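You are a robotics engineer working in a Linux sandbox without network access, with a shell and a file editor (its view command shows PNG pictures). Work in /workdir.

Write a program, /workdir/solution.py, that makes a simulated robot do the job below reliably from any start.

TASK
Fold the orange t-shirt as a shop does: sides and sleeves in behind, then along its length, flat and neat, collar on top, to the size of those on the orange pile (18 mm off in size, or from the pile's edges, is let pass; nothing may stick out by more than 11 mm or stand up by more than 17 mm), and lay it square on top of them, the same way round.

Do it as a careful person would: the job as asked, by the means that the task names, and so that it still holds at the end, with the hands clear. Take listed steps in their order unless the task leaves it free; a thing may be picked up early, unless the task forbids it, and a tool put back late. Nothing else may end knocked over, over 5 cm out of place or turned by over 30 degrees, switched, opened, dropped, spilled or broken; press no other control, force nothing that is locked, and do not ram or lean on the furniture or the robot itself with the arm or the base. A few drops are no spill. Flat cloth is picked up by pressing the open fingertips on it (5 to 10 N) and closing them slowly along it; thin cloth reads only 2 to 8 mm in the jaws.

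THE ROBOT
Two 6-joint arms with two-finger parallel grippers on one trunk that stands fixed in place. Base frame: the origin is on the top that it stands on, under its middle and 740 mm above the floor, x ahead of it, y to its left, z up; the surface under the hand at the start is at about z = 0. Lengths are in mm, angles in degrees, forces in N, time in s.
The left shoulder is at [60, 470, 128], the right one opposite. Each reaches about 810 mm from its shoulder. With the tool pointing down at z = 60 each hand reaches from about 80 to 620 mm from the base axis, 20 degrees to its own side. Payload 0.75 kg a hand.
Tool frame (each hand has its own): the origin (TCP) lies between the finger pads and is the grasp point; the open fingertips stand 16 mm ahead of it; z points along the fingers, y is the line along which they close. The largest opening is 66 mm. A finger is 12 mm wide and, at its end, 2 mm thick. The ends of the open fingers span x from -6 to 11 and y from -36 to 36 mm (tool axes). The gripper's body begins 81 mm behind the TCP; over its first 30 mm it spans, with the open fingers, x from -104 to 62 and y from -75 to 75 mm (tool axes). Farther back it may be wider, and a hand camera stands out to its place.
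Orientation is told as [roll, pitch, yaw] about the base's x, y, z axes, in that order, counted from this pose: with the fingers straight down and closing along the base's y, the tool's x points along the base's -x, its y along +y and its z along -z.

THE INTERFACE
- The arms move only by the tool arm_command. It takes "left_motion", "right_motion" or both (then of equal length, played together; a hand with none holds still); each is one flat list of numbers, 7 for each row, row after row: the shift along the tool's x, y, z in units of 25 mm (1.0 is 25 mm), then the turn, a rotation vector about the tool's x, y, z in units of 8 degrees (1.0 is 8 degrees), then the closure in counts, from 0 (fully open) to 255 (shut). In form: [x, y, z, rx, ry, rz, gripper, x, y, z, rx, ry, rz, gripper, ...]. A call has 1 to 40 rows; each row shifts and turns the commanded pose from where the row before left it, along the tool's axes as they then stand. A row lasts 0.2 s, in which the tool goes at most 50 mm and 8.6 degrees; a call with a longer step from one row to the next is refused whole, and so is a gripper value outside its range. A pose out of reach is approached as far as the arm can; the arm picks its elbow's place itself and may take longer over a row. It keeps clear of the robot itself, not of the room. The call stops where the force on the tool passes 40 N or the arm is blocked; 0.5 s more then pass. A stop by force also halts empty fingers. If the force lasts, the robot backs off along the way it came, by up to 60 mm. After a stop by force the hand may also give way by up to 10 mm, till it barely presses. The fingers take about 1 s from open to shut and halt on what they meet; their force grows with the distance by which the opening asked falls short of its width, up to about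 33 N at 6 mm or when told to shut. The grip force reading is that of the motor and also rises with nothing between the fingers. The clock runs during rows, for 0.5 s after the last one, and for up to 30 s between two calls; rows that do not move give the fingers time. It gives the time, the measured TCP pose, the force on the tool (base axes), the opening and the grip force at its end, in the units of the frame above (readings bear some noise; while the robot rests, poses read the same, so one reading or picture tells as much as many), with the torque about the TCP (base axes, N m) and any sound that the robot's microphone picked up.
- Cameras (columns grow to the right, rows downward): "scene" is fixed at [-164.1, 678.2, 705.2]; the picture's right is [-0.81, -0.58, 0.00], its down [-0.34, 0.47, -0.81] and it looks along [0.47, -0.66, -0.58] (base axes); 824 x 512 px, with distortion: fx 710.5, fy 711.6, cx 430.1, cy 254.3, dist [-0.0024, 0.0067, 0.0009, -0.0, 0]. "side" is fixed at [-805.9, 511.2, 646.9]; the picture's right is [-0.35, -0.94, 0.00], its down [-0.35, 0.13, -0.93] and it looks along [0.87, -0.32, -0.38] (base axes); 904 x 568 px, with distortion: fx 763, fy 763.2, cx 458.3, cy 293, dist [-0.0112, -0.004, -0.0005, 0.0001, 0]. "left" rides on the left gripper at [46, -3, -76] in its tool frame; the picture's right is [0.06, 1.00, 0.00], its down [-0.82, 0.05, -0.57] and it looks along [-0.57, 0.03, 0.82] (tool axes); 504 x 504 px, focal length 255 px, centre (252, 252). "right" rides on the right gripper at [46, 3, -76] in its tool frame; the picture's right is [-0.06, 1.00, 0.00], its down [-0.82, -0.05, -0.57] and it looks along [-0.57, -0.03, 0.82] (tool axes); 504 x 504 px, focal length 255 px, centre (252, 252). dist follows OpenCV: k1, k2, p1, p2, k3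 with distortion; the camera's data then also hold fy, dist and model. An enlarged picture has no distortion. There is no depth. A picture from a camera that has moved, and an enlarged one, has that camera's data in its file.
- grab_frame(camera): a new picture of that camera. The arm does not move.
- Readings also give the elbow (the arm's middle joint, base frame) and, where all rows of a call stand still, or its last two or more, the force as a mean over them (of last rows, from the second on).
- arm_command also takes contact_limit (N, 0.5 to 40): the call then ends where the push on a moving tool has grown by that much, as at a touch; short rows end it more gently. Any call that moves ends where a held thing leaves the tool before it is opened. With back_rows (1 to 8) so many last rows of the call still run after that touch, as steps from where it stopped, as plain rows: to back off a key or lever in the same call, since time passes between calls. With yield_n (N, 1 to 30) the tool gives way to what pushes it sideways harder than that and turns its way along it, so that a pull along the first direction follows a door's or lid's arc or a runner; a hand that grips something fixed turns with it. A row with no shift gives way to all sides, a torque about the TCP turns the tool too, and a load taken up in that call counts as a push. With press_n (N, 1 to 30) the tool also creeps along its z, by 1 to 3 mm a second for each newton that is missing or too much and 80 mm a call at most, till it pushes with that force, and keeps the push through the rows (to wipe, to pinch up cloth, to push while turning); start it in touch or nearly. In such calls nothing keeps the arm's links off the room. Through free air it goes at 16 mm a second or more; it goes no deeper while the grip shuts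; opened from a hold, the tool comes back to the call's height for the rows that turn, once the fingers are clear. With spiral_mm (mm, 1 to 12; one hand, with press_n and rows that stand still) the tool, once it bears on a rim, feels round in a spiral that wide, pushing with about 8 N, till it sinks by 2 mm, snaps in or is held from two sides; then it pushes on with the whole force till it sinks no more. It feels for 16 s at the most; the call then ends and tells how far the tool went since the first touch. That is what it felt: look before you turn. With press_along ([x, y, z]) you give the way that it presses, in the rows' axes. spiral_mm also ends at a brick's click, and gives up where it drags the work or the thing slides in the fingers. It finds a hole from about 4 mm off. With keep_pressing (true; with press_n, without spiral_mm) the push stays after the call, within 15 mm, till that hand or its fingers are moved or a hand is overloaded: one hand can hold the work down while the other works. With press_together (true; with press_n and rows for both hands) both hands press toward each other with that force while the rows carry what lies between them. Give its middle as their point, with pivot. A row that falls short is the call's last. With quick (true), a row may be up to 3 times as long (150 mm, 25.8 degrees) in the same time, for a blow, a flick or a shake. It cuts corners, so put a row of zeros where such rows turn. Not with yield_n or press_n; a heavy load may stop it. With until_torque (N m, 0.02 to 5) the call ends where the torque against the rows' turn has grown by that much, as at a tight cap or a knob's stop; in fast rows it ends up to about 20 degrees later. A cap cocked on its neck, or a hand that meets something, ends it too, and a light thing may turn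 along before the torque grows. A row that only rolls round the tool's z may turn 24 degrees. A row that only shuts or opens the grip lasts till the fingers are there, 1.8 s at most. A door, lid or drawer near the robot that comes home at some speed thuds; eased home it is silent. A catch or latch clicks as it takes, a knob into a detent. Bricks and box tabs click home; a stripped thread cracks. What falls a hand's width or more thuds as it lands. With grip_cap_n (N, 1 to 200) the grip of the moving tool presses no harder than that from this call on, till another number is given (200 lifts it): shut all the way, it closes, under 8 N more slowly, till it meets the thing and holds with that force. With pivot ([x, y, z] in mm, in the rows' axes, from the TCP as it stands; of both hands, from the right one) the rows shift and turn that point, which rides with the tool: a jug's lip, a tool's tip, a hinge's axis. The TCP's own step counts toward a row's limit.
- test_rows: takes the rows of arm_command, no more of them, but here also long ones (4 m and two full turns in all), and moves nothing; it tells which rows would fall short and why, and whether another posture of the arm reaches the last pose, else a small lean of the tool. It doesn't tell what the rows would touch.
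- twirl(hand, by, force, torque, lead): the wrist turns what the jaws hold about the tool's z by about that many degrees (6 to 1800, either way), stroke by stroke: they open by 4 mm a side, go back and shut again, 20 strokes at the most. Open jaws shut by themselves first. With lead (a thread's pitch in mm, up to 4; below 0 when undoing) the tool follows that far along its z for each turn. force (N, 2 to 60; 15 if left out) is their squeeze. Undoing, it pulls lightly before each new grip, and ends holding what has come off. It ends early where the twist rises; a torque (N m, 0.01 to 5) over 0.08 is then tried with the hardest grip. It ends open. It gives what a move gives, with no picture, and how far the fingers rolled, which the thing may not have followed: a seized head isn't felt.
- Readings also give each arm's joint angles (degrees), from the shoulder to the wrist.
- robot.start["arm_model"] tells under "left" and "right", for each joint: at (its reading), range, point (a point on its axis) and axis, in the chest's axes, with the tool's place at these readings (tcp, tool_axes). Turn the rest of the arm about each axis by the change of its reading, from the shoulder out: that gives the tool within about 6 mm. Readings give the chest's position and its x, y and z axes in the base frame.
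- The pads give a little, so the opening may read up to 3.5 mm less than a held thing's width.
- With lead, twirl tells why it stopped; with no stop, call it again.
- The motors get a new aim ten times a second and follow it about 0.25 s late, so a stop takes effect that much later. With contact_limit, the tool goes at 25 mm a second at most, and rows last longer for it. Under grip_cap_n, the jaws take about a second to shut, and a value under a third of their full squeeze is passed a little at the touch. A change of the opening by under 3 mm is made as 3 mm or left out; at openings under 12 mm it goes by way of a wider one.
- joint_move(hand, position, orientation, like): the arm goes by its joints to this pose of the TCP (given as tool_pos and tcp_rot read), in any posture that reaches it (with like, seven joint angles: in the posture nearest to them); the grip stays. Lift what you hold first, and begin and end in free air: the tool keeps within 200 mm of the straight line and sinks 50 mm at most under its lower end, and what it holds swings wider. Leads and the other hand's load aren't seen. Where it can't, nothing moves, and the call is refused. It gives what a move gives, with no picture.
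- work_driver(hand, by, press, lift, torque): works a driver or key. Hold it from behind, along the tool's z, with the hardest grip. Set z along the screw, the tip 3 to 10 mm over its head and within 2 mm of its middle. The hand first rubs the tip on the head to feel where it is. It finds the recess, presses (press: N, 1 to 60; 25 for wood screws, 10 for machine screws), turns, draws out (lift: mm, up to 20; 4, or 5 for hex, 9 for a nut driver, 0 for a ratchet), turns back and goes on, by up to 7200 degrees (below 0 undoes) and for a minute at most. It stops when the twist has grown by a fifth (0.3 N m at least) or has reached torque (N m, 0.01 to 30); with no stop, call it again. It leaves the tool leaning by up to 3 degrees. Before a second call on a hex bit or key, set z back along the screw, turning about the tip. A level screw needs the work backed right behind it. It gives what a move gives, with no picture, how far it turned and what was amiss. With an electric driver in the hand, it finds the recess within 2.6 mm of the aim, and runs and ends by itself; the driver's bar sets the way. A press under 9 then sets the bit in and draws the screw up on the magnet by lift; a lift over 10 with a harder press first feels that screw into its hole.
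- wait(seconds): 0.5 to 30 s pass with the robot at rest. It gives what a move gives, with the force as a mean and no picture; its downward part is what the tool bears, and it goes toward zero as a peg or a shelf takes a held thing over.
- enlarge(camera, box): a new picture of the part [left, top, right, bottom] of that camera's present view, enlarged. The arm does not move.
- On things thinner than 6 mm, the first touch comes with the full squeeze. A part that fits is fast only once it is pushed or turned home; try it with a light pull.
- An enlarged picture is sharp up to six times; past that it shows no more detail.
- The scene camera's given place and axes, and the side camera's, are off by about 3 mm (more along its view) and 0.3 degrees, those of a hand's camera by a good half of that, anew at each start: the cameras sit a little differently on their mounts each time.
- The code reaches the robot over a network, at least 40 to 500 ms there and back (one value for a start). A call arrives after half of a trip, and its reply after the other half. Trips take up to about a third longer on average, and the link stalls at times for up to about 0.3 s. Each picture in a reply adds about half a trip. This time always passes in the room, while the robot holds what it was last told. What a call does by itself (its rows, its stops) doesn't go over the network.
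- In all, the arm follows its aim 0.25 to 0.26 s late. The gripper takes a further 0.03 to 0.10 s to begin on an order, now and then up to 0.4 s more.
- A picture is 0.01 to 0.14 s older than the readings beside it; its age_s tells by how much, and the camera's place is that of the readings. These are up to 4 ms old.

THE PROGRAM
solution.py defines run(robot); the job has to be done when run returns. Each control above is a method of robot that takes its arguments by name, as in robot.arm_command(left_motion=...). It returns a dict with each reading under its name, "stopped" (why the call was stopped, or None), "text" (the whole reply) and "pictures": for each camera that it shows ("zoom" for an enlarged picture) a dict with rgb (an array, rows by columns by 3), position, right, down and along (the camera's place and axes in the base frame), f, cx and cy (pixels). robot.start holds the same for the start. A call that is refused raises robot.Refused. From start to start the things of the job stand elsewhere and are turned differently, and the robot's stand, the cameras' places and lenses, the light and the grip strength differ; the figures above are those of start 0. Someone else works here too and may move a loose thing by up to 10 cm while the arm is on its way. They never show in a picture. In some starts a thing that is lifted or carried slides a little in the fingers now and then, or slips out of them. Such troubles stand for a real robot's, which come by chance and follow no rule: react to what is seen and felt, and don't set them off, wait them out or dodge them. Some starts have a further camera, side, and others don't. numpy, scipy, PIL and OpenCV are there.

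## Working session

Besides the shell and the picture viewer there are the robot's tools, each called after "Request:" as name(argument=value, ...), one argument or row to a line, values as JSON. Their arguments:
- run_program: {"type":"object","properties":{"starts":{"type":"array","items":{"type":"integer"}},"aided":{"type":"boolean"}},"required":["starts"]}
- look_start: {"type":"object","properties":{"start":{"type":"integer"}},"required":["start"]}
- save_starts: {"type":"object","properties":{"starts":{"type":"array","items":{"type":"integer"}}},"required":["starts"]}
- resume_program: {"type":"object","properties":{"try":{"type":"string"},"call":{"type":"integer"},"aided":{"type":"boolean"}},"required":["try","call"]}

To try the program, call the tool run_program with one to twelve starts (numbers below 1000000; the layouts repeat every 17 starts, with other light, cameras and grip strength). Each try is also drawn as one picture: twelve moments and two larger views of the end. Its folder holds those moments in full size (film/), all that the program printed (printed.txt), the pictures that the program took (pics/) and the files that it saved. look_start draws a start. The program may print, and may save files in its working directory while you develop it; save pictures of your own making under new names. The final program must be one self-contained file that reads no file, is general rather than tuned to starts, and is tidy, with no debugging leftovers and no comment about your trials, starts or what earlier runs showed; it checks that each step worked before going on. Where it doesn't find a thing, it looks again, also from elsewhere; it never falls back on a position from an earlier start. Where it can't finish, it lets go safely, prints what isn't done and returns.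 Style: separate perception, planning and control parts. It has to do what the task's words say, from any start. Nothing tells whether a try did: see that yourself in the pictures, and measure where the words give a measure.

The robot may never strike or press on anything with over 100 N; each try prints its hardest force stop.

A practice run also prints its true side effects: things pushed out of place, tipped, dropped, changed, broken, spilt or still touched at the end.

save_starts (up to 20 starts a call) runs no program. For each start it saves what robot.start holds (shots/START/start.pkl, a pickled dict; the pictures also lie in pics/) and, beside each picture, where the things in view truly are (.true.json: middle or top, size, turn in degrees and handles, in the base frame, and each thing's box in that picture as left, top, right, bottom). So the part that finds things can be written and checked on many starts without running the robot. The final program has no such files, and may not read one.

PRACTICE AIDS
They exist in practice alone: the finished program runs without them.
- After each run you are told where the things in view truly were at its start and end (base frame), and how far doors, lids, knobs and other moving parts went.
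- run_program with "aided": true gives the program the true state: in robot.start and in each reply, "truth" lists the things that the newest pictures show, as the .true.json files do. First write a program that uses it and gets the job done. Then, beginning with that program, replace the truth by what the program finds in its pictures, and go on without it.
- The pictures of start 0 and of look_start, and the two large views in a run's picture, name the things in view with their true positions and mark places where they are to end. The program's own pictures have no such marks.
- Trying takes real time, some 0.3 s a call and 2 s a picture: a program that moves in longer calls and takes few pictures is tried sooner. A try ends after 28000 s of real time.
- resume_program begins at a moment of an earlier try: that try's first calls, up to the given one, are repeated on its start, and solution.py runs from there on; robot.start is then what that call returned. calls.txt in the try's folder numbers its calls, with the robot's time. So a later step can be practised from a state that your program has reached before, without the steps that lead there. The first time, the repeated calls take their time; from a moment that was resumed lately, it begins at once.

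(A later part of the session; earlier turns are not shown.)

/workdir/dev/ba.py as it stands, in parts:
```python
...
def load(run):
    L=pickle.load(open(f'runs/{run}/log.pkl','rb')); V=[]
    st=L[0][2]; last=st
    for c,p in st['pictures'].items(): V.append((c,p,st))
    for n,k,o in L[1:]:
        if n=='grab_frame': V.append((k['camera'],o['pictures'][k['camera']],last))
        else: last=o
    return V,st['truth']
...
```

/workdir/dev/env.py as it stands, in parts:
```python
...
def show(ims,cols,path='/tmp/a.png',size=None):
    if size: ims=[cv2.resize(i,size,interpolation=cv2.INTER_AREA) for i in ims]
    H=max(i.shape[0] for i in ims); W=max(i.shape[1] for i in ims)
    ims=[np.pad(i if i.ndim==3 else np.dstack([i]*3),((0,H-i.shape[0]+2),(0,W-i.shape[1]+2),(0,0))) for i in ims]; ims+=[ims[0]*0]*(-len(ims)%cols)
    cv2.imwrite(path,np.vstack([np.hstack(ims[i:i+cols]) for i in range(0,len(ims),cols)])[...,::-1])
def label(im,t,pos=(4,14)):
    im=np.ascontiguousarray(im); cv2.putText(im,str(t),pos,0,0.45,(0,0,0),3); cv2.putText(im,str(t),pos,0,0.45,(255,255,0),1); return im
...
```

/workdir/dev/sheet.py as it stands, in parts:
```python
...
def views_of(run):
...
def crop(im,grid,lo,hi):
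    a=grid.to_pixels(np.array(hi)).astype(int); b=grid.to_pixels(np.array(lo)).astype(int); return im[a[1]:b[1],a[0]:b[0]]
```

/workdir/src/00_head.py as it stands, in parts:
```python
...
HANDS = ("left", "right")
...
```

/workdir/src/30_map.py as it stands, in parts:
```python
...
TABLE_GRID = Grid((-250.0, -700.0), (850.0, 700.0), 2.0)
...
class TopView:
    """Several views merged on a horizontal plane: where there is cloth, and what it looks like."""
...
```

```bash
cd /workdir; cat src/20_camera.py src/30_map.py
```

```text
# =============================================================================
# Perception: cameras
# =============================================================================

class Grid:
    """A top-down raster of the table: rows run along -x and columns along -y."""

    def __init__(self, low, high, step):
        self.step = float(step)
        self.corner = np.array(high, float)
        self.shape = tuple(np.ceil((self.corner - low) / step).astype(int) + 1)

    def to_table(self, pixels):
        return self.corner - np.asarray(pixels, float)[..., ::-1] * self.step

    def to_pixels(self, points):
        return ((self.corner - np.asarray(points)[..., :2]) / self.step)[..., ::-1]

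    def points(self):
        rows, columns = np.indices(self.shape)
        return self.to_table(np.stack([columns, rows], -1))

    def fill(self, polygon):
        mask = np.zeros(self.shape, np.uint8)
        cv2.fillPoly(mask, [np.round(self.to_pixels(polygon) * 16).astype(np.int32)], 1, shift=4)
        return mask > 0

    def sample(self, image, points):
        column, row = np.moveaxis(self.to_pixels(points), -1, 0)
        return ndimage.map_coordinates(image.astype(np.float32), [row, column], order=1, mode="nearest")

    def disc(self, radius):
        size = 2 * int(round(radius / self.step)) + 1
        return cv2.getStructuringElement(cv2.MORPH_ELLIPSE, (size, size))

    def morph(self, mask, operation, radius):
        return cv2.morphologyEx(mask.astype(np.uint8), operation, self.disc(radius)) > 0


def is_orange(rgb):
    red, green, blue = np.moveaxis(cv2.GaussianBlur(rgb, (0, 0), 0.6).astype(np.float32), -1, 0)
    return (red > 1.42 * green) & (red > 2.0 * blue) & (red - blue > 24)


def is_dark(rgb):
    return (cv2.GaussianBlur(rgb, (0, 0), 0.8).max(-1) < 62) & ~is_orange(rgb)


class Calibration:
    """Corrections for the arms' joint readings and for each camera's mount."""
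    JOINT_SPREAD = np.array([1.0, 0.6, 0.6, 2.5, 2.0, 2.5])
    HAND_MOUNT_SPREAD = np.array([1.5, 1.5, 1.5, 0.15, 0.15, 0.15])
    FIXED_MOUNT_SPREAD = np.array([3.0, 3.0, 3.0, 0.3, 0.3, 0.3])

    def __init__(self, start):
        self.cameras = list(HANDS) + [name for name in start["pictures"] if name not in HANDS]
        self.spread = np.array([self.JOINT_SPREAD] * 2 + [self.HAND_MOUNT_SPREAD] * 2
                               + [self.FIXED_MOUNT_SPREAD] * (len(self.cameras) - 2))
        self.values = np.zeros_like(self.spread)
        self.mounts = {}
        for hand in HANDS:
            tcp, axes = read_pose(start, hand)
            position, camera = told_pose(start["pictures"][hand])
            self.mounts[hand] = axes.T @ (position - tcp), axes.T @ camera

    def joint_offsets(self, hand):
        return self.values[HANDS.index(hand)]

    def camera_on_tool(self, hand, tcp, axes):
        shift, mount = self.mounts[hand]
        return tcp + axes @ shift, axes @ mount

    def camera_pose(self, name, position, axes):
        """The true place and axes of a camera, from those that it tells."""
        if name in HANDS:
            shift, mount = self.mounts[name]
            tool = axes @ mount.T
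            joints = inverse(name, position - tool @ shift, tool)
            position, axes = self.camera_on_tool(name, *forward(name, joints + self.joint_offsets(name)))
        error = self.values[2 + self.cameras.index(name)]
        return position + axes @ error[:3], axes @ from_rotvec(error[3:])


def read_pose(reading, hand):
    rotation = Rotation.from_euler("xyz", reading[hand + "_tcp_rot"], degrees=True).as_matrix()
    return np.array(reading[hand + "_tool_pos"], float), rotation @ TOOL_DOWN


def told_pose(picture):
    axes = np.column_stack([picture["right"], picture["down"], picture["along"]])
    return np.array(picture["position"], float), Rotation.from_matrix(axes).as_matrix()


class View:
    """One picture, with the camera that took it."""

    def __init__(self, name, picture, calibration):
        self.name = name
        self.rgb = np.ascontiguousarray(picture["rgb"], np.uint8)
        self.focal = np.array([picture["f"], picture.get("fy", picture["f"])], float)
        self.middle = np.array([picture["cx"], picture["cy"]], float) - 0.5
        self.whole = self.rgb.shape[:2] == (504, 504) and self.focal[0] < 300
        self.told = told_pose(picture)
        if "dist" in picture:
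            matrix = np.array([[self.focal[0], 0, self.middle[0]], [0, self.focal[1], self.middle[1]], [0, 0, 1]])
            self.rgb = cv2.undistort(self.rgb, matrix, np.array(picture["dist"], float))
        self.recalibrate(calibration)

    def recalibrate(self, calibration):
        self.position, self.axes = calibration.camera_pose(self.name, *self.told)

    def project(self, points):
        local = (points - self.position) @ self.axes
        pixels = local[..., :2] / np.maximum(local[..., 2:], 1e-3) * self.focal + self.middle
        return np.clip(pixels, -1e4, 1e4)

    def rays(self, pixels):
        flat = (np.asarray(pixels, float) - self.middle) / self.focal
        return unit(at_height(flat, 1.0) @ self.axes.T)

    def on_plane(self, pixels, z):
        rays = self.rays(pixels)
        return (self.position + rays * ((z - self.position[2]) / np.minimum(rays[..., 2:], -1e-3)))[..., :2]

    def top_down(self, image, grid, z, outside=0):
        """An image of this view as it falls on the plane at height z."""
        pixels = self.project(at_height(grid.points(), z)).astype(np.float32)
        return cv2.remap(image, pixels, None, cv2.INTER_LINEAR, borderValue=outside)


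def cloth_features(view, height=35.0):
    """SIFT features on the cloth in a top-down copy of the view: places, descriptors, camera rays."""
    spots = np.argwhere(is_orange(view.rgb))[::7, ::-1]
    places = view.on_plane(spots, height)
    places = places[norm(places - [250.0, 0.0]) < 750]
    if len(places) < 100:
        return None
    grid = Grid(places.min(0) - 30, places.max(0) + 30, 1.2)
    image = view.top_down(view.rgb, grid, height)
    mask = cv2.dilate(cv2.morphologyEx(is_orange(image).astype(np.uint8), cv2.MORPH_CLOSE,
                                       np.ones((51, 51), np.uint8)), grid.disc(3))
    mask[grid.morph(grid.morph(is_dark(image), cv2.MORPH_OPEN, 14), cv2.MORPH_DILATE, 12)] = 0
    grey = image[..., 0] // 2 + image[..., 1] // 2
    sift = cv2.SIFT_create(contrastThreshold=0.008, edgeThreshold=8)
    points = list({point.pt: point for point in sift.detect(grey, mask) if point.size >= 2.6}.values())
    if len(points) < 10:
        return None
    for point in points:
        point.angle = 0.0
    points, descriptors = sift.compute(grey, points)
    places = grid.to_table([point.pt for point in points])
    descriptors = np.sqrt(descriptors / np.maximum(descriptors.sum(1, keepdims=True), 1e-6))
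    return places, descriptors, unit(at_height(places, height) - view.position) @ view.axes


def match_features(first, second, most=40):
    """Index pairs of features that look alike and lie near each other."""
    likeness = first[1] @ second[1].T
    likeness[norm(first[0][:, None] - second[0]) > 110] = 0.0
    best = likeness.argmax(1)
    runner_up, winner = np.sqrt(np.maximum(2 - 2 * np.sort(likeness, 1)[:, -2:].T, 1e-9))
    good = (likeness.argmax(0)[best] == np.arange(len(best))) & (winner < 0.75 * runner_up) & (winner < 0.5)
    chosen = np.nonzero(good)[0]
    chosen = chosen[np.argsort((winner / runner_up)[chosen])[:most]]
    return (chosen, best[chosen]) if len(chosen) >= 6 else None


def calibrate(calibration, views):
    """Fit the corrections so that all views agree on the cloth; returns the share of matches that do."""
    features = [cloth_features(view) for view in views]
    index, rays = [], []
    for i, j in itertools.combinations([k for k, found in enumerate(features) if found], 2):
        pair = match_features(features[i], features[j])
        if pair:
            index += [(i, j)] * len(pair[0])
            rays.append(np.stack([features[i][2][pair[0]], features[j][2][pair[1]]], 1))
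    if len(index) < 60:
        return 0.0
    index, rays = np.array(index), np.concatenate(rays)

    def mismatch(values):
        calibration.values = values.reshape(-1, 6)
        poses = [calibration.camera_pose(view.name, *view.told) for view in views]
        origin, axes = (np.array(part)[index] for part in zip(*poses))
        ray = np.einsum("nkij,nkj->nki", axes, rays)
        slope = ray[..., :2] / ray[..., 2:]
        hit = origin[..., :2] + slope * (35.0 - origin[..., 2:])
        gap, parallax = hit[:, 0] - hit[:, 1], slope[:, 0] - slope[:, 1]
        rise = -np.sum(gap * parallax, 1) / (np.sum(parallax ** 2, 1) + 50.0 ** -2)
        return np.column_stack([gap + parallax * rise[:, None], rise / 50.0])

    values, spread = calibration.values.ravel().copy(), calibration.spread.ravel()
    for scale in (40, 25, 15, 8, 5, 3, 2, 2, 2):
        error = mismatch(values)
        weight = np.repeat(0.35 / (1 + (norm(error) / scale) ** 2), 3)
        slopes = np.column_stack([(mismatch(values + step) - error).ravel() / 0.01
                                  for step in 0.01 * np.eye(len(values))]) * weight[:, None]
        values = values - np.linalg.solve(slopes.T @ slopes + np.diag(spread ** -2.0),
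                                          slopes.T @ (error.ravel() * weight) + values / spread ** 2)
    agreement = np.mean(norm(mismatch(values)) < 3.0)
    for view in views:
        view.recalibrate(calibration)
    return agreement


# =============================================================================
# Perception: the cloth from above
# =============================================================================

TABLE_GRID = Grid((-250.0, -700.0), (850.0, 700.0), 2.0)
# The part of a hand camera's picture that the open fingers leave free.
CLEAR_OF_FINGERS = np.array([(2, 2), (501, 2), (501, 218), (337, 184), (324, 228), (398, 450), (398, 501),
                             (96, 501), (96, 450), (181, 222), (174, 189), (2, 228)], np.int32)
HAND_WINDOW = cv2.fillPoly(np.zeros((504, 504), np.uint8), [CLEAR_OF_FINGERS], 1)


class TopView:
    """Several views merged on a horizontal plane: where there is cloth, and what it looks like."""

    def __init__(self, views, grid=TABLE_GRID, z=3.0, pile=None):
        self.grid, self.views = grid, views
        points = at_height(grid.points(), z)
        self.rgb = np.zeros(grid.shape + (3,), np.uint8)
        best = np.zeros(grid.shape, np.float32)
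        cloth, bare = np.zeros(grid.shape, bool), np.zeros(grid.shape, bool)
        for view in views:
            orange, usable = is_orange(view.rgb), usable_pixels(view, pile)
            other = usable & ~orange & ~is_dark(view.rgb)
            pixels = view.project(points).astype(np.float32)
            layers = np.dstack([orange & usable, other, usable]).astype(np.uint8) * 255
            layers = cv2.remap(layers, pixels, None, cv2.INTER_LINEAR) > 127
            cloth |= layers[..., 0]
            bare |= layers[..., 1]
            sight = view.position - points
            sharpness = view.focal[0] * sight[..., 2] ** 2 / norm(sight) ** 3 * layers[..., 2]
            better = sharpness > best
            self.rgb[better] = cv2.remap(view.rgb, pixels, None, cv2.INTER_LINEAR)[better]
            best[better] = sharpness[better]
        self.seen = best > 0
        self.orange = cloth & ~bare
        self.mask = largest_patch(ndimage.binary_fill_holes(grid.morph(self.orange, cv2.MORPH_CLOSE, 2)))


def usable_pixels(view, pile):
    """The pixels of a view that neither the fingers nor the pile fill."""
    usable = HAND_WINDOW.copy() if view.name in HANDS and view.whole else np.ones(view.rgb.shape[:2], np.uint8)
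    if pile is not None:
        solid = np.concatenate([at_height(pile.corners(14), z) for z in (0.0, 44.0)])
        if ((solid - view.position) @ view.axes[:, 2] > 20).all():
            cv2.fillConvexPoly(usable, cv2.convexHull(view.project(solid).astype(np.int32)), 0)
    return usable > 0


def largest_patch(mask):
    labels, count = ndimage.label(mask)
    return labels == 1 + np.bincount(labels.ravel())[1:].argmax() if count else mask
```

```bash
cd /workdir; cat src/50_armplan.py src/70_rig.py
```

```text
# =============================================================================
# Planning: arm motions
# =============================================================================

# Spheres (x, y, z, radius) that cover a hand, in its tool frame.
HAND_SPHERES = np.array([(0, 0, -50, 32), (0, 50, -98, 30), (0, -50, -98, 30), (-74, 0, -112, 33),
                         (32, 0, -100, 30), (0, 0, -145, 45), (0, 0, -200, 45)], float)
# Spheres that cover the camera post between the arms and the arms' feet.
STAND_SPHERES = np.array([(0, 0, 10, 52), (0, 0, 70, 45)] + [(-0.2 * (z - 70), 0, z, 30) for z in range(120, 760, 40)]
                         + [(60, side * 470, z, radius) for side in (1, -1) for z, radius in ((-30, 115), (80, 75), (160, 55))],
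                         float)
TILT_STEP = 7.5
TILTS = TILT_STEP * np.stack(np.mgrid[-18:19, -18:19], -1)


def hand_spheres(tcp, axes):
    return tcp[..., None, :] + HAND_SPHERES[:, :3] @ np.swapaxes(axes, -1, -2)


def sphere_gap(centres, radii, other_centres, other_radii):
    gaps = norm(centres[..., :, None, :] - other_centres[..., None, :, :]) - radii[:, None] - other_radii
    return gaps.min((-1, -2))


def clearance(tcp, axes, floor=0.0):
    """The gap between a hand's body and the table or the robot's stand."""
    centres = hand_spheres(tcp, axes)
    stand = sphere_gap(centres, HAND_SPHERES[:, 3], STAND_SPHERES[:, :3], STAND_SPHERES[:, 3])
    return np.minimum(stand, (centres[..., 1:, 2] - HAND_SPHERES[1:, 3]).min(-1) - floor)


def hands_gap(first, second):
    return sphere_gap(hand_spheres(*first), HAND_SPHERES[:, 3], hand_spheres(*second), HAND_SPHERES[:, 3])


def leaned(tilt, spin):
    """Tool axes: turned by `spin` about the vertical, then the fingers swung towards the `tilt` vector."""
    tilt = np.asarray(tilt, float)
    swing = from_rotvec(at_height(-left_of(tilt), 0.0).reshape(-1, 3)).reshape(tilt.shape[:-1] + (3, 3))
    return swing @ turn(2, spin) @ TOOL_DOWN


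def tilt_and_spin(axes):
    pointing = axes[:, 2]
    tilt = unit(pointing[:2]) * np.degrees(np.arccos(np.clip(-pointing[2], -1, 1)))
    return tilt, bearing(-(TOOL_DOWN @ leaned(tilt, 0.0).T @ axes)[:2, 0])


@dataclass
class Path:
    """Tool poses, close enough together to be joined by straight steps."""
    tcp: np.ndarray
    axes: np.ndarray

    def __add__(self, other):
        return Path(np.concatenate([self.tcp, other.tcp]), np.concatenate([self.axes, other.axes]))

    def at(self, index):
        """The poses at fractional indices."""
        low = np.clip(np.floor(index).astype(int), 0, len(self.tcp) - 2)
        part = (index - low)[:, None]
        twist = to_rotvec(np.swapaxes(self.axes[low], 1, 2) @ self.axes[low + 1])
        return Path(self.tcp[low] * (1 - part) + self.tcp[low + 1] * part, self.axes[low] @ from_rotvec(twist * part))

    def stretched(self, count):
        return self.at(np.linspace(0, len(self.tcp) - 1, count))

    def effort(self, speed, turning):
        """The rows that each step takes at these limits."""
        twist = to_rotvec(np.swapaxes(self.axes[:-1], 1, 2) @ self.axes[1:])
        return np.maximum(norm(np.diff(self.tcp, axis=0)) / speed, norm(twist) / turning)


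def straight_path(*poses):
    return Path(np.array([pose[0] for pose in poses]), np.array([pose[1] for pose in poses]))


def free_path(hand, start, goal, floor=70.0):
    """A move through the air by the joints, raised where it would dip or graze the stand."""
    share = np.linspace(0.0, 1.0, 31)[:, None]
    first, last = inverse(hand, *start), inverse(hand, *goal)
    lowest = min(floor, start[0][2], goal[0][2]) - 2.0
    wanted = min(15.0, clearance(*start) - 1, clearance(*goal) - 1)
    best = None
    for draw_in in (0.0, 10.0, 20.0, 30.0, 45.0):
        joints = first + (last - first) * share + np.sin(np.pi * share) * [0, -draw_in, 0.4 * draw_in, 0, 0, 0]
        path = Path(*forward(hand, joints))
        slack = min(path.tcp[:, 2].min() - lowest, clearance(path.tcp, path.axes).min() - wanted)
        if best is None or slack > best[0]:
            best = slack, path
        if slack >= 0:
            break
    return best[1]


def carry_path(hand, tips, spins, first_tilt, last_tilt=None, wish=None, partner=None):
    """Tool poses that put the fingertips along `tips`, leaning no more than reach and room demand.

    Returns the path and its cost, which is above 1e4 where some pose can't be had.
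    """
    count = len(tips)
    spins = np.broadcast_to(spins, (count,))
    axes = leaned(TILTS, 0.0) @ (TOOL_DOWN @ turn(2, spins) @ TOOL_DOWN)[:, None, None]
    tcp = tips[:, None, None] - TIP * axes[..., 2]
    slack = joint_slack(inverse(hand, tcp, axes))
    wish = np.zeros((count, 2)) if wish is None else np.broadcast_to(wish, (count, 2))
    cost = (norm(TILTS - wish[:, None, None]) / 45.0) ** 2 + 0.02 * np.maximum(10 - slack, 0) ** 2 + 1e4 * (slack < 0)
    able = slack >= 0
    gap = np.zeros(slack.shape)
    gap[able] = clearance(tcp[able], axes[able])
    if partner is not None:
        step = np.nonzero(able)[0]
        gap[able] = np.minimum(gap[able], hands_gap((tcp[able], axes[able]), (partner.tcp[step], partner.axes[step])) - 10)
    cost += 0.02 * np.maximum(18 - gap, 0) ** 2 + 1e4 * (gap < 0)
    for end, tilt in ((0, first_tilt), (-1, last_tilt)):
        if tilt is not None:
            cost[end] = 100.0 * norm(TILTS - tilt) ** 2
            cost[end] -= cost[end].min()
    near = np.mgrid[-2:3, -2:3]
    penalty = 0.12 * (near ** 2).sum(0) ** 1.5
    for k in range(1, count):
        cost[k] += ndimage.grey_erosion(cost[k - 1], structure=-penalty, mode="constant", cval=1e9)
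    cell = np.array(np.unravel_index(cost[-1].argmin(), TILTS.shape[:2]))
    total, chosen = cost[-1].min(), [TILTS[tuple(cell)]]
    for k in range(count - 2, -1, -1):
        around = np.pad(cost[k], 2, constant_values=1e9)[cell[0]:cell[0] + 5, cell[1]:cell[1] + 5] + penalty
        cell = cell + np.unravel_index(around.argmin(), (5, 5)) - 2
        chosen.append(TILTS[tuple(cell)])
    tilts = ndimage.gaussian_filter1d(np.array(chosen[::-1]), 1.0, axis=0, mode="nearest")
    tilts[0] = first_tilt
    if last_tilt is not None:
        tilts[-1] = last_tilt
    axes = leaned(tilts, spins)
    return Path(tips - TIP * axes[..., 2], axes), total


def pinch_options(hand, point, closing, leeway=30.0, z=0.0):
    """Ways to set both fingertips on a point, closing about along a bearing: (cost, tilt, spin), best first."""
    off, flip, lean = (part.ravel() for part in np.meshgrid(
        np.linspace(-leeway, leeway, 2 * int(np.ceil(leeway / 10)) + 1), [0.0, 180.0], np.arange(-52.5, 53, TILT_STEP)))
    spin = wrap(closing - 90.0 + off + flip)
    tilt = heading(spin) * lean[:, None]
    axes = leaned(tilt, spin)
    tcp = at_height(point, z) - TIP * axes[..., 2]
    joints = inverse(hand, tcp, axes)
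    slack = np.minimum(joint_slack(joints), joint_slack(inverse(hand, tcp + 50 * UP, axes)))
    gap = clearance(tcp, axes)
    cost = ((lean / 25.0) ** 2 + (off / 20.0) ** 2 + (joints[:, 5] / 120.0) ** 2
            + 0.02 * np.maximum(12 - slack, 0) ** 2 + 0.01 * np.maximum(18 - gap, 0) ** 2)
    return [(cost[k], tilt[k], spin[k]) for k in np.argsort(cost) if slack[k] > 0 and gap[k] > 4]


class Lookouts:
    """A stock of arm postures from which a hand's camera looks down on the table."""

    def __init__(self, calibration):
        self.stock = {}
        random = np.random.default_rng(0)
        for hand in HANDS:
            joints = random.uniform([-80, -28, 26, -60, 25, -160], [80, 55, 140, 60, 118, 160], (120000, 6))
            _, wrist, tcp, axes = arm_points(hand, joints)
            keep = ((tcp[:, 0] > 120) & (tcp[:, 0] < 520) & (tcp[:, 2] > 170) & (axes[:, 2, 2] < -0.4)
                    & (SIDE[hand] * tcp[:, 1] > 120) & (SIDE[hand] * tcp[:, 1] < 460) & (SIDE[hand] * wrist[:, 1] > 120))
            joints, tcp, axes = joints[keep][:7000], tcp[keep][:7000], axes[keep][:7000]
            keep = clearance(tcp, axes) > 40
            self.stock[hand] = (joints[keep],) + calibration.camera_on_tool(hand, tcp[keep], axes[keep])

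    def quality(self, hand, points):
        """How well each posture sees each point: 0 is not at all, 1 is from straight above."""
        _, position, axes = self.stock[hand]
        sight = points - position[:, None]
        local = sight @ axes
        pixels = np.clip(local[..., :2] / np.maximum(local[..., 2:], 1.0) * 255.0 + 252.0, 0, 503).astype(int)
        window = cv2.erode(HAND_WINDOW, np.ones((13, 13), np.uint8))
        distance = norm(sight)
        return window[pixels[..., 1], pixels[..., 0]] * (0.5 - 0.5 * sight[..., 2] / distance) * (1 - distance / 5000)

    def choose(self, hand, points, seen, now, avoid=()):
        """The posture that adds most to what is `seen` of the points, and what is seen with it."""
        joints, quality = self.stock[hand][0], self.quality(hand, points)
        gain = np.maximum(quality, seen).mean(1) + 0.15 * quality.mean(1) - 1.5e-4 * np.abs(joints - now).max(1)
        for other in avoid:
            gain -= 0.3 * np.exp(-(norm((joints - other) * [1.5, 1.5, 1, 1.5, 1, 0.5]) / 50.0) ** 2)
        best = gain.argmax()
        return joints[best], np.maximum(quality[best], seen)


# =============================================================================
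# Control
# =============================================================================

OPEN, SHUT = 0, 255
FULL_OPENING = 66.0


def closure_for(opening):
    return int(round(255 * (1 - opening / FULL_OPENING)))


class Rig:
    """The two arms and the cameras, in true (calibrated) coordinates."""

    def __init__(self, robot):
        self.robot = robot
        self.reading = robot.start
        self.calibration = Calibration(robot.start)
        self.aim = {hand: read_pose(robot.start, hand) for hand in HANDS}
        self.closure = {hand: closure_for(min(self.gap(hand), FULL_OPENING)) for hand in HANDS}

    def gap(self, hand):
        return self.reading[hand + "_finger_gap"]

    def joints(self, hand):
        return inverse(hand, *read_pose(self.reading, hand)) + self.calibration.joint_offsets(hand)

    def pose(self, hand):
        return forward(hand, self.joints(hand))

    def target(self, hand):
        """The pose that the hand was last told to take."""
        return forward(hand, inverse(hand, *self.aim[hand]) + self.calibration.joint_offsets(hand))

    def tip(self, hand):
        tcp, axes = self.pose(hand)
        return tcp + TIP * axes[:, 2]

    def look(self, camera):
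        return View(camera, self.robot.grab_frame(camera=camera)["pictures"][camera], self.calibration)

    def zoom(self, camera, box):
        reply = self.robot.enlarge(camera=camera, box=[int(edge) for edge in box])
        return View(camera, reply["pictures"]["zoom"], self.calibration)

    def send(self, rows, **options):
        """Play rows (shift, turn and closure for each hand); returns whether all of them were done."""
        motions = {hand + "_motion": np.round(np.asarray(part, float) / [25, 25, 25, 8, 8, 8, 1], 5).ravel().tolist()
                   for hand, part in rows.items()}
        self.reading = self.robot.arm_command(**motions, **options)
        done = not self.reading["stopped"] and "out of reach" not in self.reading["text"]
        for hand, part in rows.items():
            tcp, axes = self.aim[hand]
            for row in np.asarray(part, float):
                tcp, axes = tcp + axes @ row[:3], axes @ from_rotvec(row[3:6])
            self.closure[hand] = int(part[-1][6])
            self.aim[hand] = (tcp, axes) if done and "press_n" not in options else read_pose(self.reading, hand)
        return done

    def follow(self, paths, speed=45.0, turning=8.0, closure=None, rest=0, **options):
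        """Move the hands together along their paths, at most `speed` mm and `turning` degrees a row."""
        count = max(len(path.tcp) for path in paths.values())
        paths = {hand: path.stretched(count) for hand, path in paths.items()}
        effort = np.max([path.effort(speed, turning) for path in paths.values()], 0)
        effort = np.r_[0.0, np.cumsum(effort + 1e-6)]
        steps = np.ones(int(np.ceil(effort[-1] + 0.8 * (effort[-1] > 1.2))))
        steps[[0, -1]] = 0.6
        index = np.interp(np.cumsum(steps) / steps.sum() * effort[-1], effort, np.arange(count))
        rows = {}
        for hand, path in paths.items():
            told = self._as_told(hand, path.at(np.r_[index, [count - 1.0] * rest]))
            grip = np.full(len(told), (closure or {}).get(hand, self.closure[hand]))
            rows[hand] = np.column_stack([told, grip])
        longest = max(max(norm(part[:, :3]).max() / 50.0, norm(part[:, 3:6]).max() / 8.6) for part in rows.values())
        if longest > 0.995:
            options["quick"] = True
        return all(self.send({hand: part[first:first + 40] for hand, part in rows.items()}, **options)
                   for first in range(0, len(index) + rest, 40))

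    def _as_told(self, hand, path):
        """The steps, in the tool's own axes, that make the true hand pass through these poses."""
        joints = inverse(hand, path.tcp, path.axes) - self.calibration.joint_offsets(hand)
        told = straight_path(self.aim[hand]) + Path(*forward(hand, joints))
        before = np.swapaxes(told.axes[:-1], 1, 2)
        return np.column_stack([np.einsum("nij,nj->ni", before, np.diff(told.tcp, axis=0)),
                                to_rotvec(before @ told.axes[1:])])

    def travel(self, goals, closure=None, rest=0):
        """Move empty hands through the air to these poses."""
        paths = {hand: free_path(hand, self.target(hand), goal) for hand, goal in goals.items()}
        return self.follow(paths, speed=70.0, turning=16.0, closure=closure, rest=rest)

    def shift(self, shifts, **options):
        """Move the hands by these vectors without turning them."""
        paths = {}
        for hand, vector in shifts.items():
            tcp, axes = self.target(hand)
            paths[hand] = straight_path((tcp, axes), (tcp + vector, axes))
        return self.follow(paths, **options)

    def fingers(self, closures, rows=1, **options):
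        """Open or shut the fingers over so many rows."""
        still = {hand: np.column_stack([np.zeros((rows, 6)), np.round(np.linspace(self.closure[hand], goal, rows + 1)[1:])])
                 for hand, goal in closures.items()}
        return self.send(still, **options)
```

```bash
cd /workdir; cat dev/rec.py dev/common.py dev/e3.py dev/fake.py dev/env.py dev/build.sh dev/sheet.py
```

```text
# ---- development recorder ----
import pickle as _pickle, time as _time, traceback as _tb
class Recorder:
    def __init__(s,robot):
        s._r=robot; s.start=robot.start; s.Refused=robot.Refused; s.log=[('start',{},s._slim(robot.start))]; s.truth=robot.start.get('truth'); s.f=open('trace.txt','w'); s.t=0; s.t0=_time.time(); s.extra={}
    def _slim(s,o):
        o=dict(o); o['pictures']={c:{**p,'rgb':cv2.imencode('.png',p['rgb'])[1].tobytes()} for c,p in o.get('pictures',{}).items()}; return o
    def note(s,*a):
        t=' '.join(str(np.round(x,1).tolist()) if isinstance(x,(np.ndarray,float)) else str(x) for x in a); s.f.write(f'# {t}\n'); s.f.flush(); s.log.append(('note',{},t))
    def __getattr__(s,name):
        def call(**k):
            t=_time.time(); o=getattr(s._r,name)(**k); dt=_time.time()-t
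            s.log.append((name,k,s._slim(o))); s.truth=o.get('truth') or s.truth
            n=sum(1 for e in s.log if e[0] not in('note','start'))
            if 'left_tool_pos' in o:
                hs=[h for h in HANDS if h+'_motion' in k] or HANDS
                odd=[l for l in o['text'].split('\n') if not l.startswith(('time_s','left_','right_','chest','left joints','right joints'))]
                s.f.write(f"{n} {name} rows={len(k.get(hs[0]+'_motion',[]))//7} t={o['time_s']} real={dt:.0f} { {a:b for a,b in k.items() if 'motion' not in a} } "+' '.join(f"{h[0]}:{o[h+'_tool_pos']} F{o[h+'_wrist_force']} g{o[h+'_finger_gap']}" for h in hs)+(f" STOP {o['stopped']}" if o['stopped'] else '')+(' '+str(odd) if odd else '')+'\n')
            else: s.f.write(f"{n} {name} {k} real={dt:.0f}\n")
            s.f.flush(); return o
        return call
    def shirt(s):
        return [t for t in s.truth if t['name']=='orange t-shirt'][0]
    def close(s):
        _pickle.dump((s.log,s.extra),open('log.pkl','wb')); print('real',round(_time.time()-s.t0))
def run(robot):
    rec=Recorder(robot)
    try: experiment(rec)
    except Exception: print(_tb.format_exc()[-900:])
    finally: rec.close()

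def disc_points(centre,r,z=0.0,step=45):
    g=np.mgrid[-r:r+1:step,-r:r+1:step].reshape(2,-1).T; g=g[norm(g)<=r]; return at_height(g+centre[:2],z)
def look_at(rig,lk,points,rounds=1,hands=HANDS,used=None):
    seen=np.zeros(len(points)); views=[]; used=used or {h:[] for h in HANDS}
    for k in range(rounds):
        goals={}
        for h in hands:
            q,seen=lk.choose(h,points,seen,rig.joints(h),used[h]); used[h].append(q); goals[h]=forward(h,q)
        rig.travel(goals,closure={h:OPEN for h in hands},rest=1)
        views+=[rig.look(h) for h in hands]
    return views
def survey(rec,rig,lk):
    T=rec.start['truth']; heap=np.array(T[0]['centre']); pile=np.array(T[1]['centre'])
    pts=np.concatenate([disc_points(heap,100,30,30),disc_points(pile,120,35,45)])
    V=[View('scene',rec.start['pictures']['scene'],rig.calibration)]+look_at(rig,lk,pts,4)
    rec.note('calib',calibrate(rig.calibration,V),rig.calibration.values[:2]); rec.extra['cal']=rig.calibration.values
    return Box(pile[:2],heading(T[1]['yaw']+90),244,215)
def pinch(rec,rig,spots,opening=40,mode='press',depth=4,hover=45,rows=5):
    # spots: hand -> (xy, tilt, spin)
    goals={}
    for h,(xy,tilt,spin) in spots.items():
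        A=leaned(tilt,spin); goals[h]=(at_height(xy,hover)-TIP*A[:,2],A)
    rig.travel(goals,closure={h:closure_for(opening) for h in spots})
    if mode=='press':
        rig.shift({h:-UP*(hover-4) for h in spots},speed=20)
        rig.fingers({h:closure_for(opening) for h in spots},rows=3,press_n=6)
        rig.fingers({h:SHUT for h in spots},rows=rows,press_n=6)
    else:
        rig.shift({h:-UP*(hover+depth) for h in spots},speed=20)
        rig.fingers({h:SHUT for h in spots},rows=rows)
    rec.note('pinched',*[x for h in spots for x in (h,spots[h][0],rig.tip(h),rig.gap(h))])
def carry(rec,rig,lines,turns=None,count=24,wish=None,last=None,**opt):
    paths={}; partner=None
    for h,line in lines.items():
        tcp,A=rig.target(h); tilt,spin=tilt_and_spin(A)
        pts=np.vstack([tcp+TIP*A[:,2],line])
        tips=np.column_stack([np.interp(np.linspace(0,len(pts)-1,count),np.arange(len(pts)),c) for c in pts.T])
        paths[h],cost=carry_path(h,tips,spin+np.linspace(0,(turns or {}).get(h,0),count),tilt,(last or {}).get(h),(wish or {}).get(h),partner); partner=paths[h]
        if cost>1e4: rec.note('infeasible',h,cost)
    return rig.follow(paths,**opt)
def release(rec,rig,hands,opening=40,up=70):
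    rig.fingers({h:closure_for(opening) for h in hands},rows=2)
    carry(rec,rig,{h:[rig.tip(h)+UP*up] for h in hands},count=6)
def corners(rec,rig):
    rig.look('scene'); s=rec.shirt(); C=np.array(s['own_corners']+[s['neck']]); rec.note('truth',C,s['lies_open'],s['top_z']); return C
def best_hand(xy,closing,leeway=30):
    o=[(opts[0][0],h,opts[0]) for h in HANDS for opts in [pinch_options(h,xy,closing,leeway)] if opts]; return min(o,key=lambda x:x[0])[1:]

def experiment(rec):
    rig=Rig(rec); lk=Lookouts(rig.calibration); pile=survey(rec,rig,lk)
    key=int(abs(pile.centre[0]))
    mode,opening={340:('press',40),319:('pos',40),323:('pos',66),304:('press',66),115:('pos',30),179:('press',30)}[key]
    rec.note(mode,opening)
    C=corners(rec,rig); mid=np.array(rec.shirt()['centre'])
    tip=C[3,:2]; out=unit(tip-mid[:2]); tip=tip-out*12
    a,(c,tilt,spin)=best_hand(tip,bearing(out)+90,40); b=OTHER[a]
    pinch(rec,rig,{a:(tip,tilt,spin)},opening,mode,hover=100)
    y0=-np.sign(pile.centre[1])*40
    top=np.array([280,SIDE[a]*60,650.])
    sp=tilt_and_spin(rig.target(a)[1])[1]
    carry(rec,rig,{a:[at_height((tip*2+top[:2])/3,250),at_height((tip+top[:2]*2)/3,480),top]},turns={a:0.6*wrap(bearing(top-SHOULDER[a])-sp)})
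    C=corners(rec,rig); low=C[C[:4,2].argmin()]; rig.look('side')
    carry(rec,rig,{a:[top+[10,SIDE[a]*60,-low[2]-60],top+[20,SIDE[a]*230,-low[2]-170]]})
    C=corners(rec,rig); low=C[np.argmax(norm(C[:4]-rig.tip(a)))]
    look_at(rig,lk,disc_points(low,150,0,50),1,hands=[b])
    out=unit(low[:2]-rig.tip(a)[:2]); g=low[:2]-out*14
    c,tilt,spin=pinch_options(b,g,bearing(out)+90,40)[0]
    pinch(rec,rig,{b:(g,tilt,spin)},opening,mode)
    D=norm(rig.tip(a)-rig.tip(b)); rec.note('span',D)
    C=corners(rec,rig)
    half=D/2-5; x0,x1=520,200
    P=lambda h,x,z:np.array([x,y0+SIDE[h]*half,z])
    if min(rig.gap(h) for h in HANDS)<0.5: return
    mida={h:(rig.tip(h)+P(h,400,450))/2 for h in HANDS}; e=unit(mida[a]-mida[b]); m=(mida[a]+mida[b])/2
    carry(rec,rig,{a:[m+e*half,P(a,400,450)],b:[m-e*half,P(b,400,450)]})
    C=corners(rec,rig); rig.look('side')
    carry(rec,rig,{h:[P(h,x0,400),P(h,x0-40,300),P(h,x0-130,150),P(h,x1+80,50),P(h,x1,15)] for h in HANDS})
    release(rec,rig,HANDS)
    V=look_at(rig,lk,disc_points(np.array([350,y0]),300,0,60),2)
    C=corners(rec,rig)
# kinematic stand-in for the robot, to catch plain errors before a slow run
import sys; exec(open('/workdir/dev/env.py').read())
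class Fake:
    class Refused(Exception): pass
    def __init__(s,n):
        s.start=pickle.load(open(f'/workdir/shots/{n}/start.pkl','rb')); s.start['truth']=json.load(open(f'/workdir/shots/{n}/pics/000_scene.true.json'))['things']
        s.P={h:read_pose(s.start,h) for h in HANDS}; s.cal=Calibration(s.start); s.t=0; s.g={h:66 for h in HANDS}
    def reading(s):
        o=dict(stopped=None,text='',time_s=round(s.t,1),pictures={},truth=s.start['truth'])
        for h,(p,A) in s.P.items():
            o[h+'_tool_pos']=p.round(1).tolist(); o[h+'_tcp_rot']=Rotation.from_matrix(A@TOOL_DOWN).as_euler('xyz',degrees=True).tolist(); o[h+'_finger_gap']=s.g[h]; o[h+'_wrist_force']=[0,0,0]
        return o
    def arm_command(s,**k):
        lim=3 if k.get('quick') else 1; T={}
        for h in HANDS:
            if h+'_motion' not in k: continue
            R=np.array(k[h+'_motion']).reshape(-1,7); p,A=s.P[h]; assert len(R)<=40
            for r in R:
                if norm(r[:3])*25>50*lim or norm(r[3:6])*8>8.6*lim: raise s.Refused(f'step {r}')
                p=p+A@r[:3]*25; A=A@from_rotvec(r[3:6]*8); q=inverse(h,p,A)
                if joint_slack(q)<-4: print('  slack',h,q,p)
                if clearance(p,A)<0: print('  clearance',h,p,clearance(p,A))
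            s.P[h]=p,A; s.g[h]=max(3,round(66*(1-R[-1,6]/255),1))
        if hands_gap(*s.P.values())<0: print('  hands touch')
        s.t+=len(R)*0.2+0.7; return s.reading()
    def wait(s,seconds): s.t+=seconds; return s.reading()
    def grab_frame(s,camera):
        p=dict(s.start['pictures'][camera])
        if camera in HANDS:
            pos,A=s.cal.camera_on_tool(camera,*s.P[camera]); p.update(position=pos,right=A[:,0],down=A[:,1],along=A[:,2],rgb=p['rgb']*0+120)
        return dict(pictures={camera:p},truth=s.start['truth'],text='taken',stopped=None)
if __name__=='__main__':
    os.makedirs('/tmp/fk',exist_ok=True); os.chdir('/tmp/fk'); G={}; exec(compile(open('/workdir/solution.py').read(),'solution.py','exec'),G)
    for n in sys.argv[1:]: print('start',n); G['run'](Fake(int(n)))
import glob,pickle,sys,time,os,json
for _f in sorted(glob.glob('/workdir/src/*.py')): exec(compile(open(_f).read(),_f,'exec'))
np.set_printoptions(precision=1,suppress=True,linewidth=200)
def show(ims,cols,path='/tmp/a.png',size=None):
    if size: ims=[cv2.resize(i,size,interpolation=cv2.INTER_AREA) for i in ims]
    H=max(i.shape[0] for i in ims); W=max(i.shape[1] for i in ims)
    ims=[np.pad(i if i.ndim==3 else np.dstack([i]*3),((0,H-i.shape[0]+2),(0,W-i.shape[1]+2),(0,0))) for i in ims]; ims+=[ims[0]*0]*(-len(ims)%cols)
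    cv2.imwrite(path,np.vstack([np.hstack(ims[i:i+cols]) for i in range(0,len(ims),cols)])[...,::-1])
def label(im,t,pos=(4,14)):
    im=np.ascontiguousarray(im); cv2.putText(im,str(t),pos,0,0.45,(0,0,0),3); cv2.putText(im,str(t),pos,0,0.45,(255,255,0),1); return im
def loadlog(run):
    d=glob.glob(f'/workdir/runs/{run}')[0]
    L,X=pickle.load(open(d+'/log.pkl','rb'))
    for n,k,o in L:
        if n!='note':
            for p in o['pictures'].values(): p['rgb']=cv2.imdecode(np.frombuffer(p['rgb'],'u1'),1)
    return L,X
#!/bin/bash
cd /workdir; cat src/*.py "$@" > solution.py; python3 -c "
import ast;ast.parse(open('solution.py').read())"; date
exec(open('/workdir/dev/env.py').read())
def views_of(run):
    L,X=loadlog(run); c=Calibration(L[0][2]); 
    if 'cal' in X: c.values=X['cal']
    out=[]; n=0
    for name,k,o in L[1:]:
        if name=='note': continue
        n+=1
        if name in('grab_frame','enlarge'): out.append((n,View(k['camera'],list(o['pictures'].values())[0],c),o.get('truth')))
    return out,L,X
def crop(im,grid,lo,hi):
    a=grid.to_pixels(np.array(hi)).astype(int); b=grid.to_pixels(np.array(lo)).astype(int); return im[a[1]:b[1],a[0]:b[0]]
```

View /workdir/start0/pics/000_scene.png

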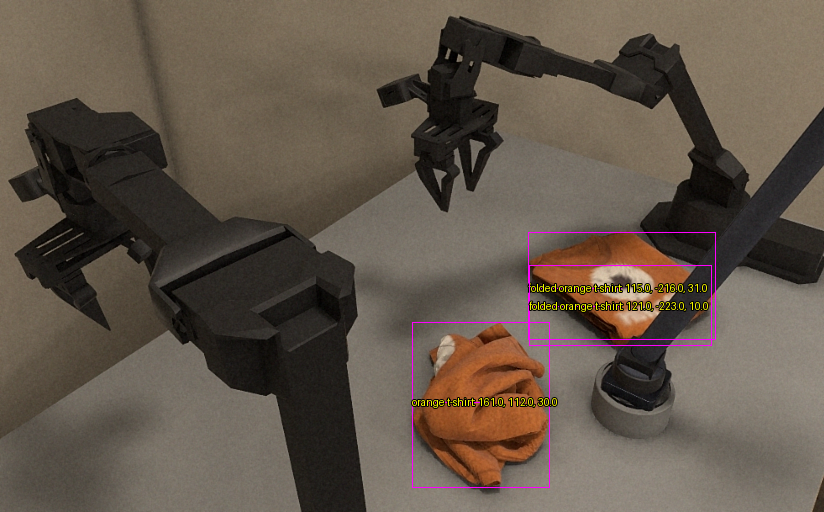

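```bash
cd /workdir; ls runs; ls runs/005_start0 runs/005_start0/*/ | head -60; cat runs/005_start0/trace.txt | cut -c1-260
```

```text
002_start1
003_start0
004_start13
004_start2
004_start5
004_start8
005_start0
005_start10
005_start13
005_start15
005_start7
005_start9
runs/005_start0:
calls.txt
film
film.png
log.pkl
pics
printed.txt
solution.py
trace.txt

runs/005_start0/film/:
00_0s.png
01_6s.png
02_14s.png
03_19s.png
04_26s.png
05_31s.png
06_41s.png
07_44s.png
08_48s.png
09_55s.png
10_62s.png
11_63s.png

runs/005_start0/pics/:
000_left.json
000_left.png
000_right.json
000_right.png
000_scene.json
000_scene.png
000_side.json
000_side.png
002_left.json
002_left.png
003_right.json
003_right.png
006_left.json
006_left.png
007_right.json
007_right.png
009_left.json
009_left.png
010_right.json
010_right.png
013_left.json
013_left.png
014_right.json
014_right.png
015_scene.json
015_scene.png
022_scene.json
022_scene.png
023_side.json
023_side.png
025_scene.json
025_scene.png
027_right.json
027_right.png
032_scene.json
1 arm_command rows=9 t=2.8 real=3 {'quick': True} l:[184.6, 124.3, 323.7] F[4.9, -4.7, 3.6] g66.0 r:[136.5, -126.9, 317.1] F[4.4, 10.8, 5.9] g66.0
2 grab_frame {'camera': 'left'} real=1
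3 grab_frame {'camera': 'right'} real=1
4 arm_command rows=11 t=6.3 real=3 {'quick': True} l:[144.7, 130.5, 445.8] F[-2.3, 6.0, -9.3] g66.0 r:[218.1, -162.1, 230.6] F[5.5, 3.4, 1.6] g66.0
5 grab_frame {'camera': 'left'} real=1
6 grab_frame {'camera': 'right'} real=1
7 arm_command rows=8 t=9.1 real=3 {'quick': True} l:[422.6, 283.4, 422.4] F[-9.8, 1.6, -8.7] g66.0 r:[201.4, -330.6, 543.1] F[-1.3, 2.4, -8.3] g66.0
8 grab_frame {'camera': 'left'} real=1
9 grab_frame {'camera': 'right'} real=1
10 arm_command rows=9 t=12.1 real=2 {'quick': True} l:[239.6, 368.2, 304.0] F[5.6, 0.8, 2.5] g66.0 r:[481.3, -141.7, 291.1] F[0.6, 0.3, 3.6] g66.0
11 grab_frame {'camera': 'left'} real=1
12 grab_frame {'camera': 'right'} real=1
# calib 0.9 [[0.8, 0.1, -0.3, -2.8, -1.7, -0.1], [-0.8, 0.3, 0.4, 1.8, -2.2, -3.8]]
# pos 30
13 grab_frame {'camera': 'scene'} real=2
# truth [[84.0, 135.0, 2.0], [149.0, 83.0, 4.0], [147.0, 26.0, 1.0], [109.0, 203.0, 1.0], [260.0, 84.0, 9.0]] 0.2 88.0
14 arm_command rows=12 t=16.9 real=4 {'quick': True} l:[126.8, 209.4, 117.7] F[-0.2, 2.5, 2.2] g30.0 ["left hand out of reach, approached as far as the arm can: row 12 (row 12: the arm would meet the robot's body; short by 11.0 mm and 7.0 degrees)"]
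15 arm_command rows=7 t=19.2 real=13 {} l:[126.8, 205.1, 18.7] F[0.1, 0.4, 17.1] g29.7
16 arm_command rows=5 t=25.9 real=81 {} l:[124.6, 202.9, 19.0] F[-1.3, -0.7, 15.4] g6.9
# pinched left [115.0, 192.6] [123.3, 194.1, 3.8] 6.9
17 arm_command rows=19 t=30.6 real=61 {} l:[277.0, 72.0, 636.0] F[-4.2, 5.1, -11.2] g5.4
18 grab_frame {'camera': 'scene'} real=3
# truth [[353.0, 61.0, 353.0], [242.0, 10.0, 183.0], [270.0, 36.0, 217.0], [286.0, 60.0, 629.0], [341.0, 74.0, 436.0]] 0.1 658.0
19 grab_frame {'camera': 'side'} real=4
20 arm_command rows=14 t=34.8 real=40 {} l:[301.6, 298.8, 306.4] F[5.5, -4.4, 5.6] g5.4
21 grab_frame {'camera': 'scene'} real=3
# truth [[283.0, 297.0, 2.0], [230.0, 93.0, 1.0], [264.0, 102.0, 1.0], [297.0, 303.0, 274.0], [332.0, 306.0, 66.0]] 0.2 308.0
22 arm_command rows=6 t=36.9 real=15 {'quick': True} r:[242.9, -130.2, 391.0] F[0.1, -0.2, -2.6] g66.0
23 grab_frame {'camera': 'right'} real=2
24 arm_command rows=10 t=39.9 real=21 {'quick': True} r:[228.3, 97.4, 69.0] F[-1.2, -3.5, 1.6] g30.0
25 arm_command rows=4 t=41.3 real=11 {} r:[229.5, 101.1, 23.5] F[1.4, 3.8, 4.9] g30.0
26 arm_command rows=5 t=44.1 real=25 {} r:[232.7, 100.3, 22.5] F[-2.3, -9.7, 3.0] g2.4
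# pinched right [235.0, 106.1] [237.9, 107.0, 2.4] 2.4
# span 348.4
27 grab_frame {'camera': 'scene'} real=3
# truth [[274.0, 298.0, 2.0], [224.0, 95.0, 1.0], [262.0, 104.0, 1.0], [296.0, 303.0, 274.0], [331.0, 306.0, 65.0]] 0.2 307.0
28 arm_command rows=13 t=47.9 real=33 {} l:[393.2, 218.9, 454.9] F[-7.4, 4.1, -11.6] g5.4 r:[387.9, -140.9, 452.5] F[1.5, 1.9, -2.6] g2.4
29 grab_frame {'camera': 'scene'} real=3
# truth [[377.0, -30.0, 254.0], [363.0, -150.0, 345.0], [414.0, -33.0, 82.0], [396.0, 216.0, 426.0], [412.0, 203.0, 222.0]] 0.2 461.0
30 grab_frame {'camera': 'side'} real=3
31 arm_command rows=17 t=52.8 real=48 {} l:[201.7, 218.0, 27.9] F[3.3, -6.4, -1.6] g5.4 r:[199.5, -131.1, 34.6] F[3.0, 9.1, -1.8] g2.4
32 arm_command rows=2 t=54.7 real=19 {} l:[201.6, 218.3, 27.5] F[2.6, -5.4, -3.7] g40.2 r:[199.3, -131.5, 34.5] F[0.1, -1.7, -0.6] g40.2
33 arm_command rows=3 t=56.0 real=11 {} l:[201.6, 220.0, 88.6] F[0.7, -1.2, -4.7] g40.2 r:[198.6, -135.8, 99.1] F[0.3, -0.1, -4.5] g40.2
34 arm_command rows=11 t=59.1 real=4 {'quick': True} l:[364.1, 403.4, 544.9] F[-0.6, -0.6, -5.5] g66.0 r:[323.8, -184.8, 541.2] F[0.9, -0.9, -6.2] g66.0
35 grab_frame {'camera': 'left'} real=1
36 grab_frame {'camera': 'right'} real=1
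37 arm_command rows=7 t=61.8 real=2 {'quick': True} l:[284.9, 135.2, 538.4] F[-0.1, 6.0, -9.2] g66.0 r:[324.4, -242.5, 470.5] F[6.6, 4.6, 9.1] g66.0
38 grab_frame {'camera': 'left'} real=1
39 grab_frame {'camera': 'right'} real=1
40 grab_frame {'camera': 'scene'} real=1
# truth [[314.0, -48.0, 1.0], [268.0, -137.0, 2.0], [564.0, -51.0, 6.0], [215.0, 236.0, 9.0], [437.0, 199.0, 2.0]] 0.7 36.0
```

```bash
cd /workdir; cat > /tmp/v.py <<'E'
exec(open('/workdir/dev/sheet.py').read())
ims=[]
for s in (0,13,15,7,10,9):
    V,L,X=views_of(f'005_start{s}')
    vs=[v for n,v,t in V if v.name in HANDS][-4:]
    T=TopView(vs)
    ims.append(label(crop(T.rgb,TABLE_GRID,(50,-380),(700,380)),s))
show(ims,3)
E
python3 /tmp/v.py; python3 -c "
import json;print(json.dumps(json.load(open('/workdir/shots/0/pics/000_scene.true.json')))[:1800])"
```

```text
{"time_s": 0.0, "things": [{"name": "orange t-shirt", "centre": [161.0, 112.0, 30.0], "corners": [[164.0, 212.0, 9.0], [71.0, 210.0, 15.0], [148.0, 6.0, 13.0], [273.0, 72.0, 6.0]], "top_z": 88.0, "own_corners": [[84.0, 135.0, 2.0], [149.0, 83.0, 4.0], [147.0, 26.0, 1.0], [109.0, 203.0, 1.0]], "lies_open": 0.18, "neck": [260.0, 84.0, 9.0], "box": [412, 322, 549, 487]}, {"name": "folded orange t-shirt", "centre": [115.0, -216.0, 31.0], "size": [215.0, 244.0, 21.0], "yaw": -113.0, "tilt": 0, "foot_top_z": [21.0, 41.0], "box": [528, 232, 715, 339]}, {"name": "folded orange t-shirt", "centre": [121.0, -223.0, 10.0], "size": [215.0, 244.0, 21.0], "yaw": -116.0, "tilt": 0, "foot_top_z": [-2.0, 22.0], "box": [529, 265, 711, 345]}]}
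```

View /tmp/a.png

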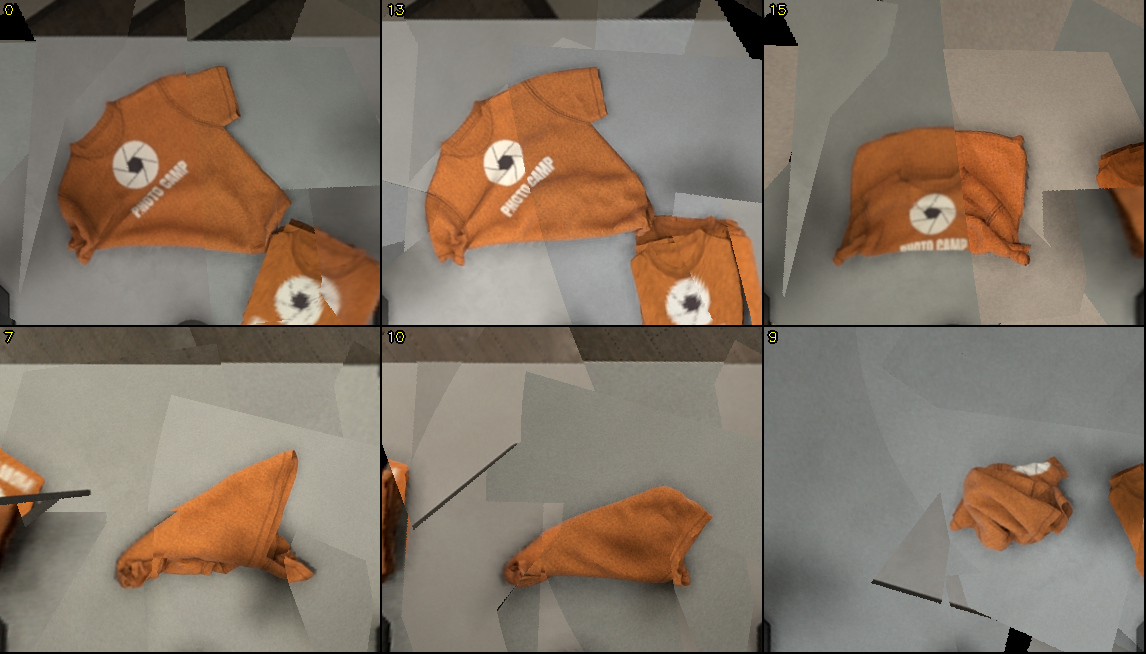

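```bash
cd /workdir; cat > /tmp/v.py <<'E'
exec(open('/workdir/dev/sheet.py').read())
ims=[]
for s,ks in ((0,(7,8,9)),(15,(7,8)),(7,(8,))):
    for k in ks:
        f=sorted(glob.glob(f'runs/005_start{s}/film/*.png'))[k]
        im=cv2.imread(f)[...,::-1]; print(im.shape)
        ims.append(label(im,f'{s} {k}'))
show(ims,3,size=(500,310))
E
python3 /tmp/v.py; ls runs/005_start0/pics | tail -20
```

```text
(400, 640, 3)
(400, 640, 3)
(400, 640, 3)
(400, 640, 3)
(400, 640, 3)
(400, 640, 3)
025_scene.json
025_scene.png
027_right.json
027_right.png
032_scene.json
032_scene.png
034_scene.json
034_scene.png
035_side.json
035_side.png
041_left.json
041_left.png
042_right.json
042_right.png
045_left.json
045_left.png
046_right.json
046_right.png
047_scene.json
047_scene.png
```

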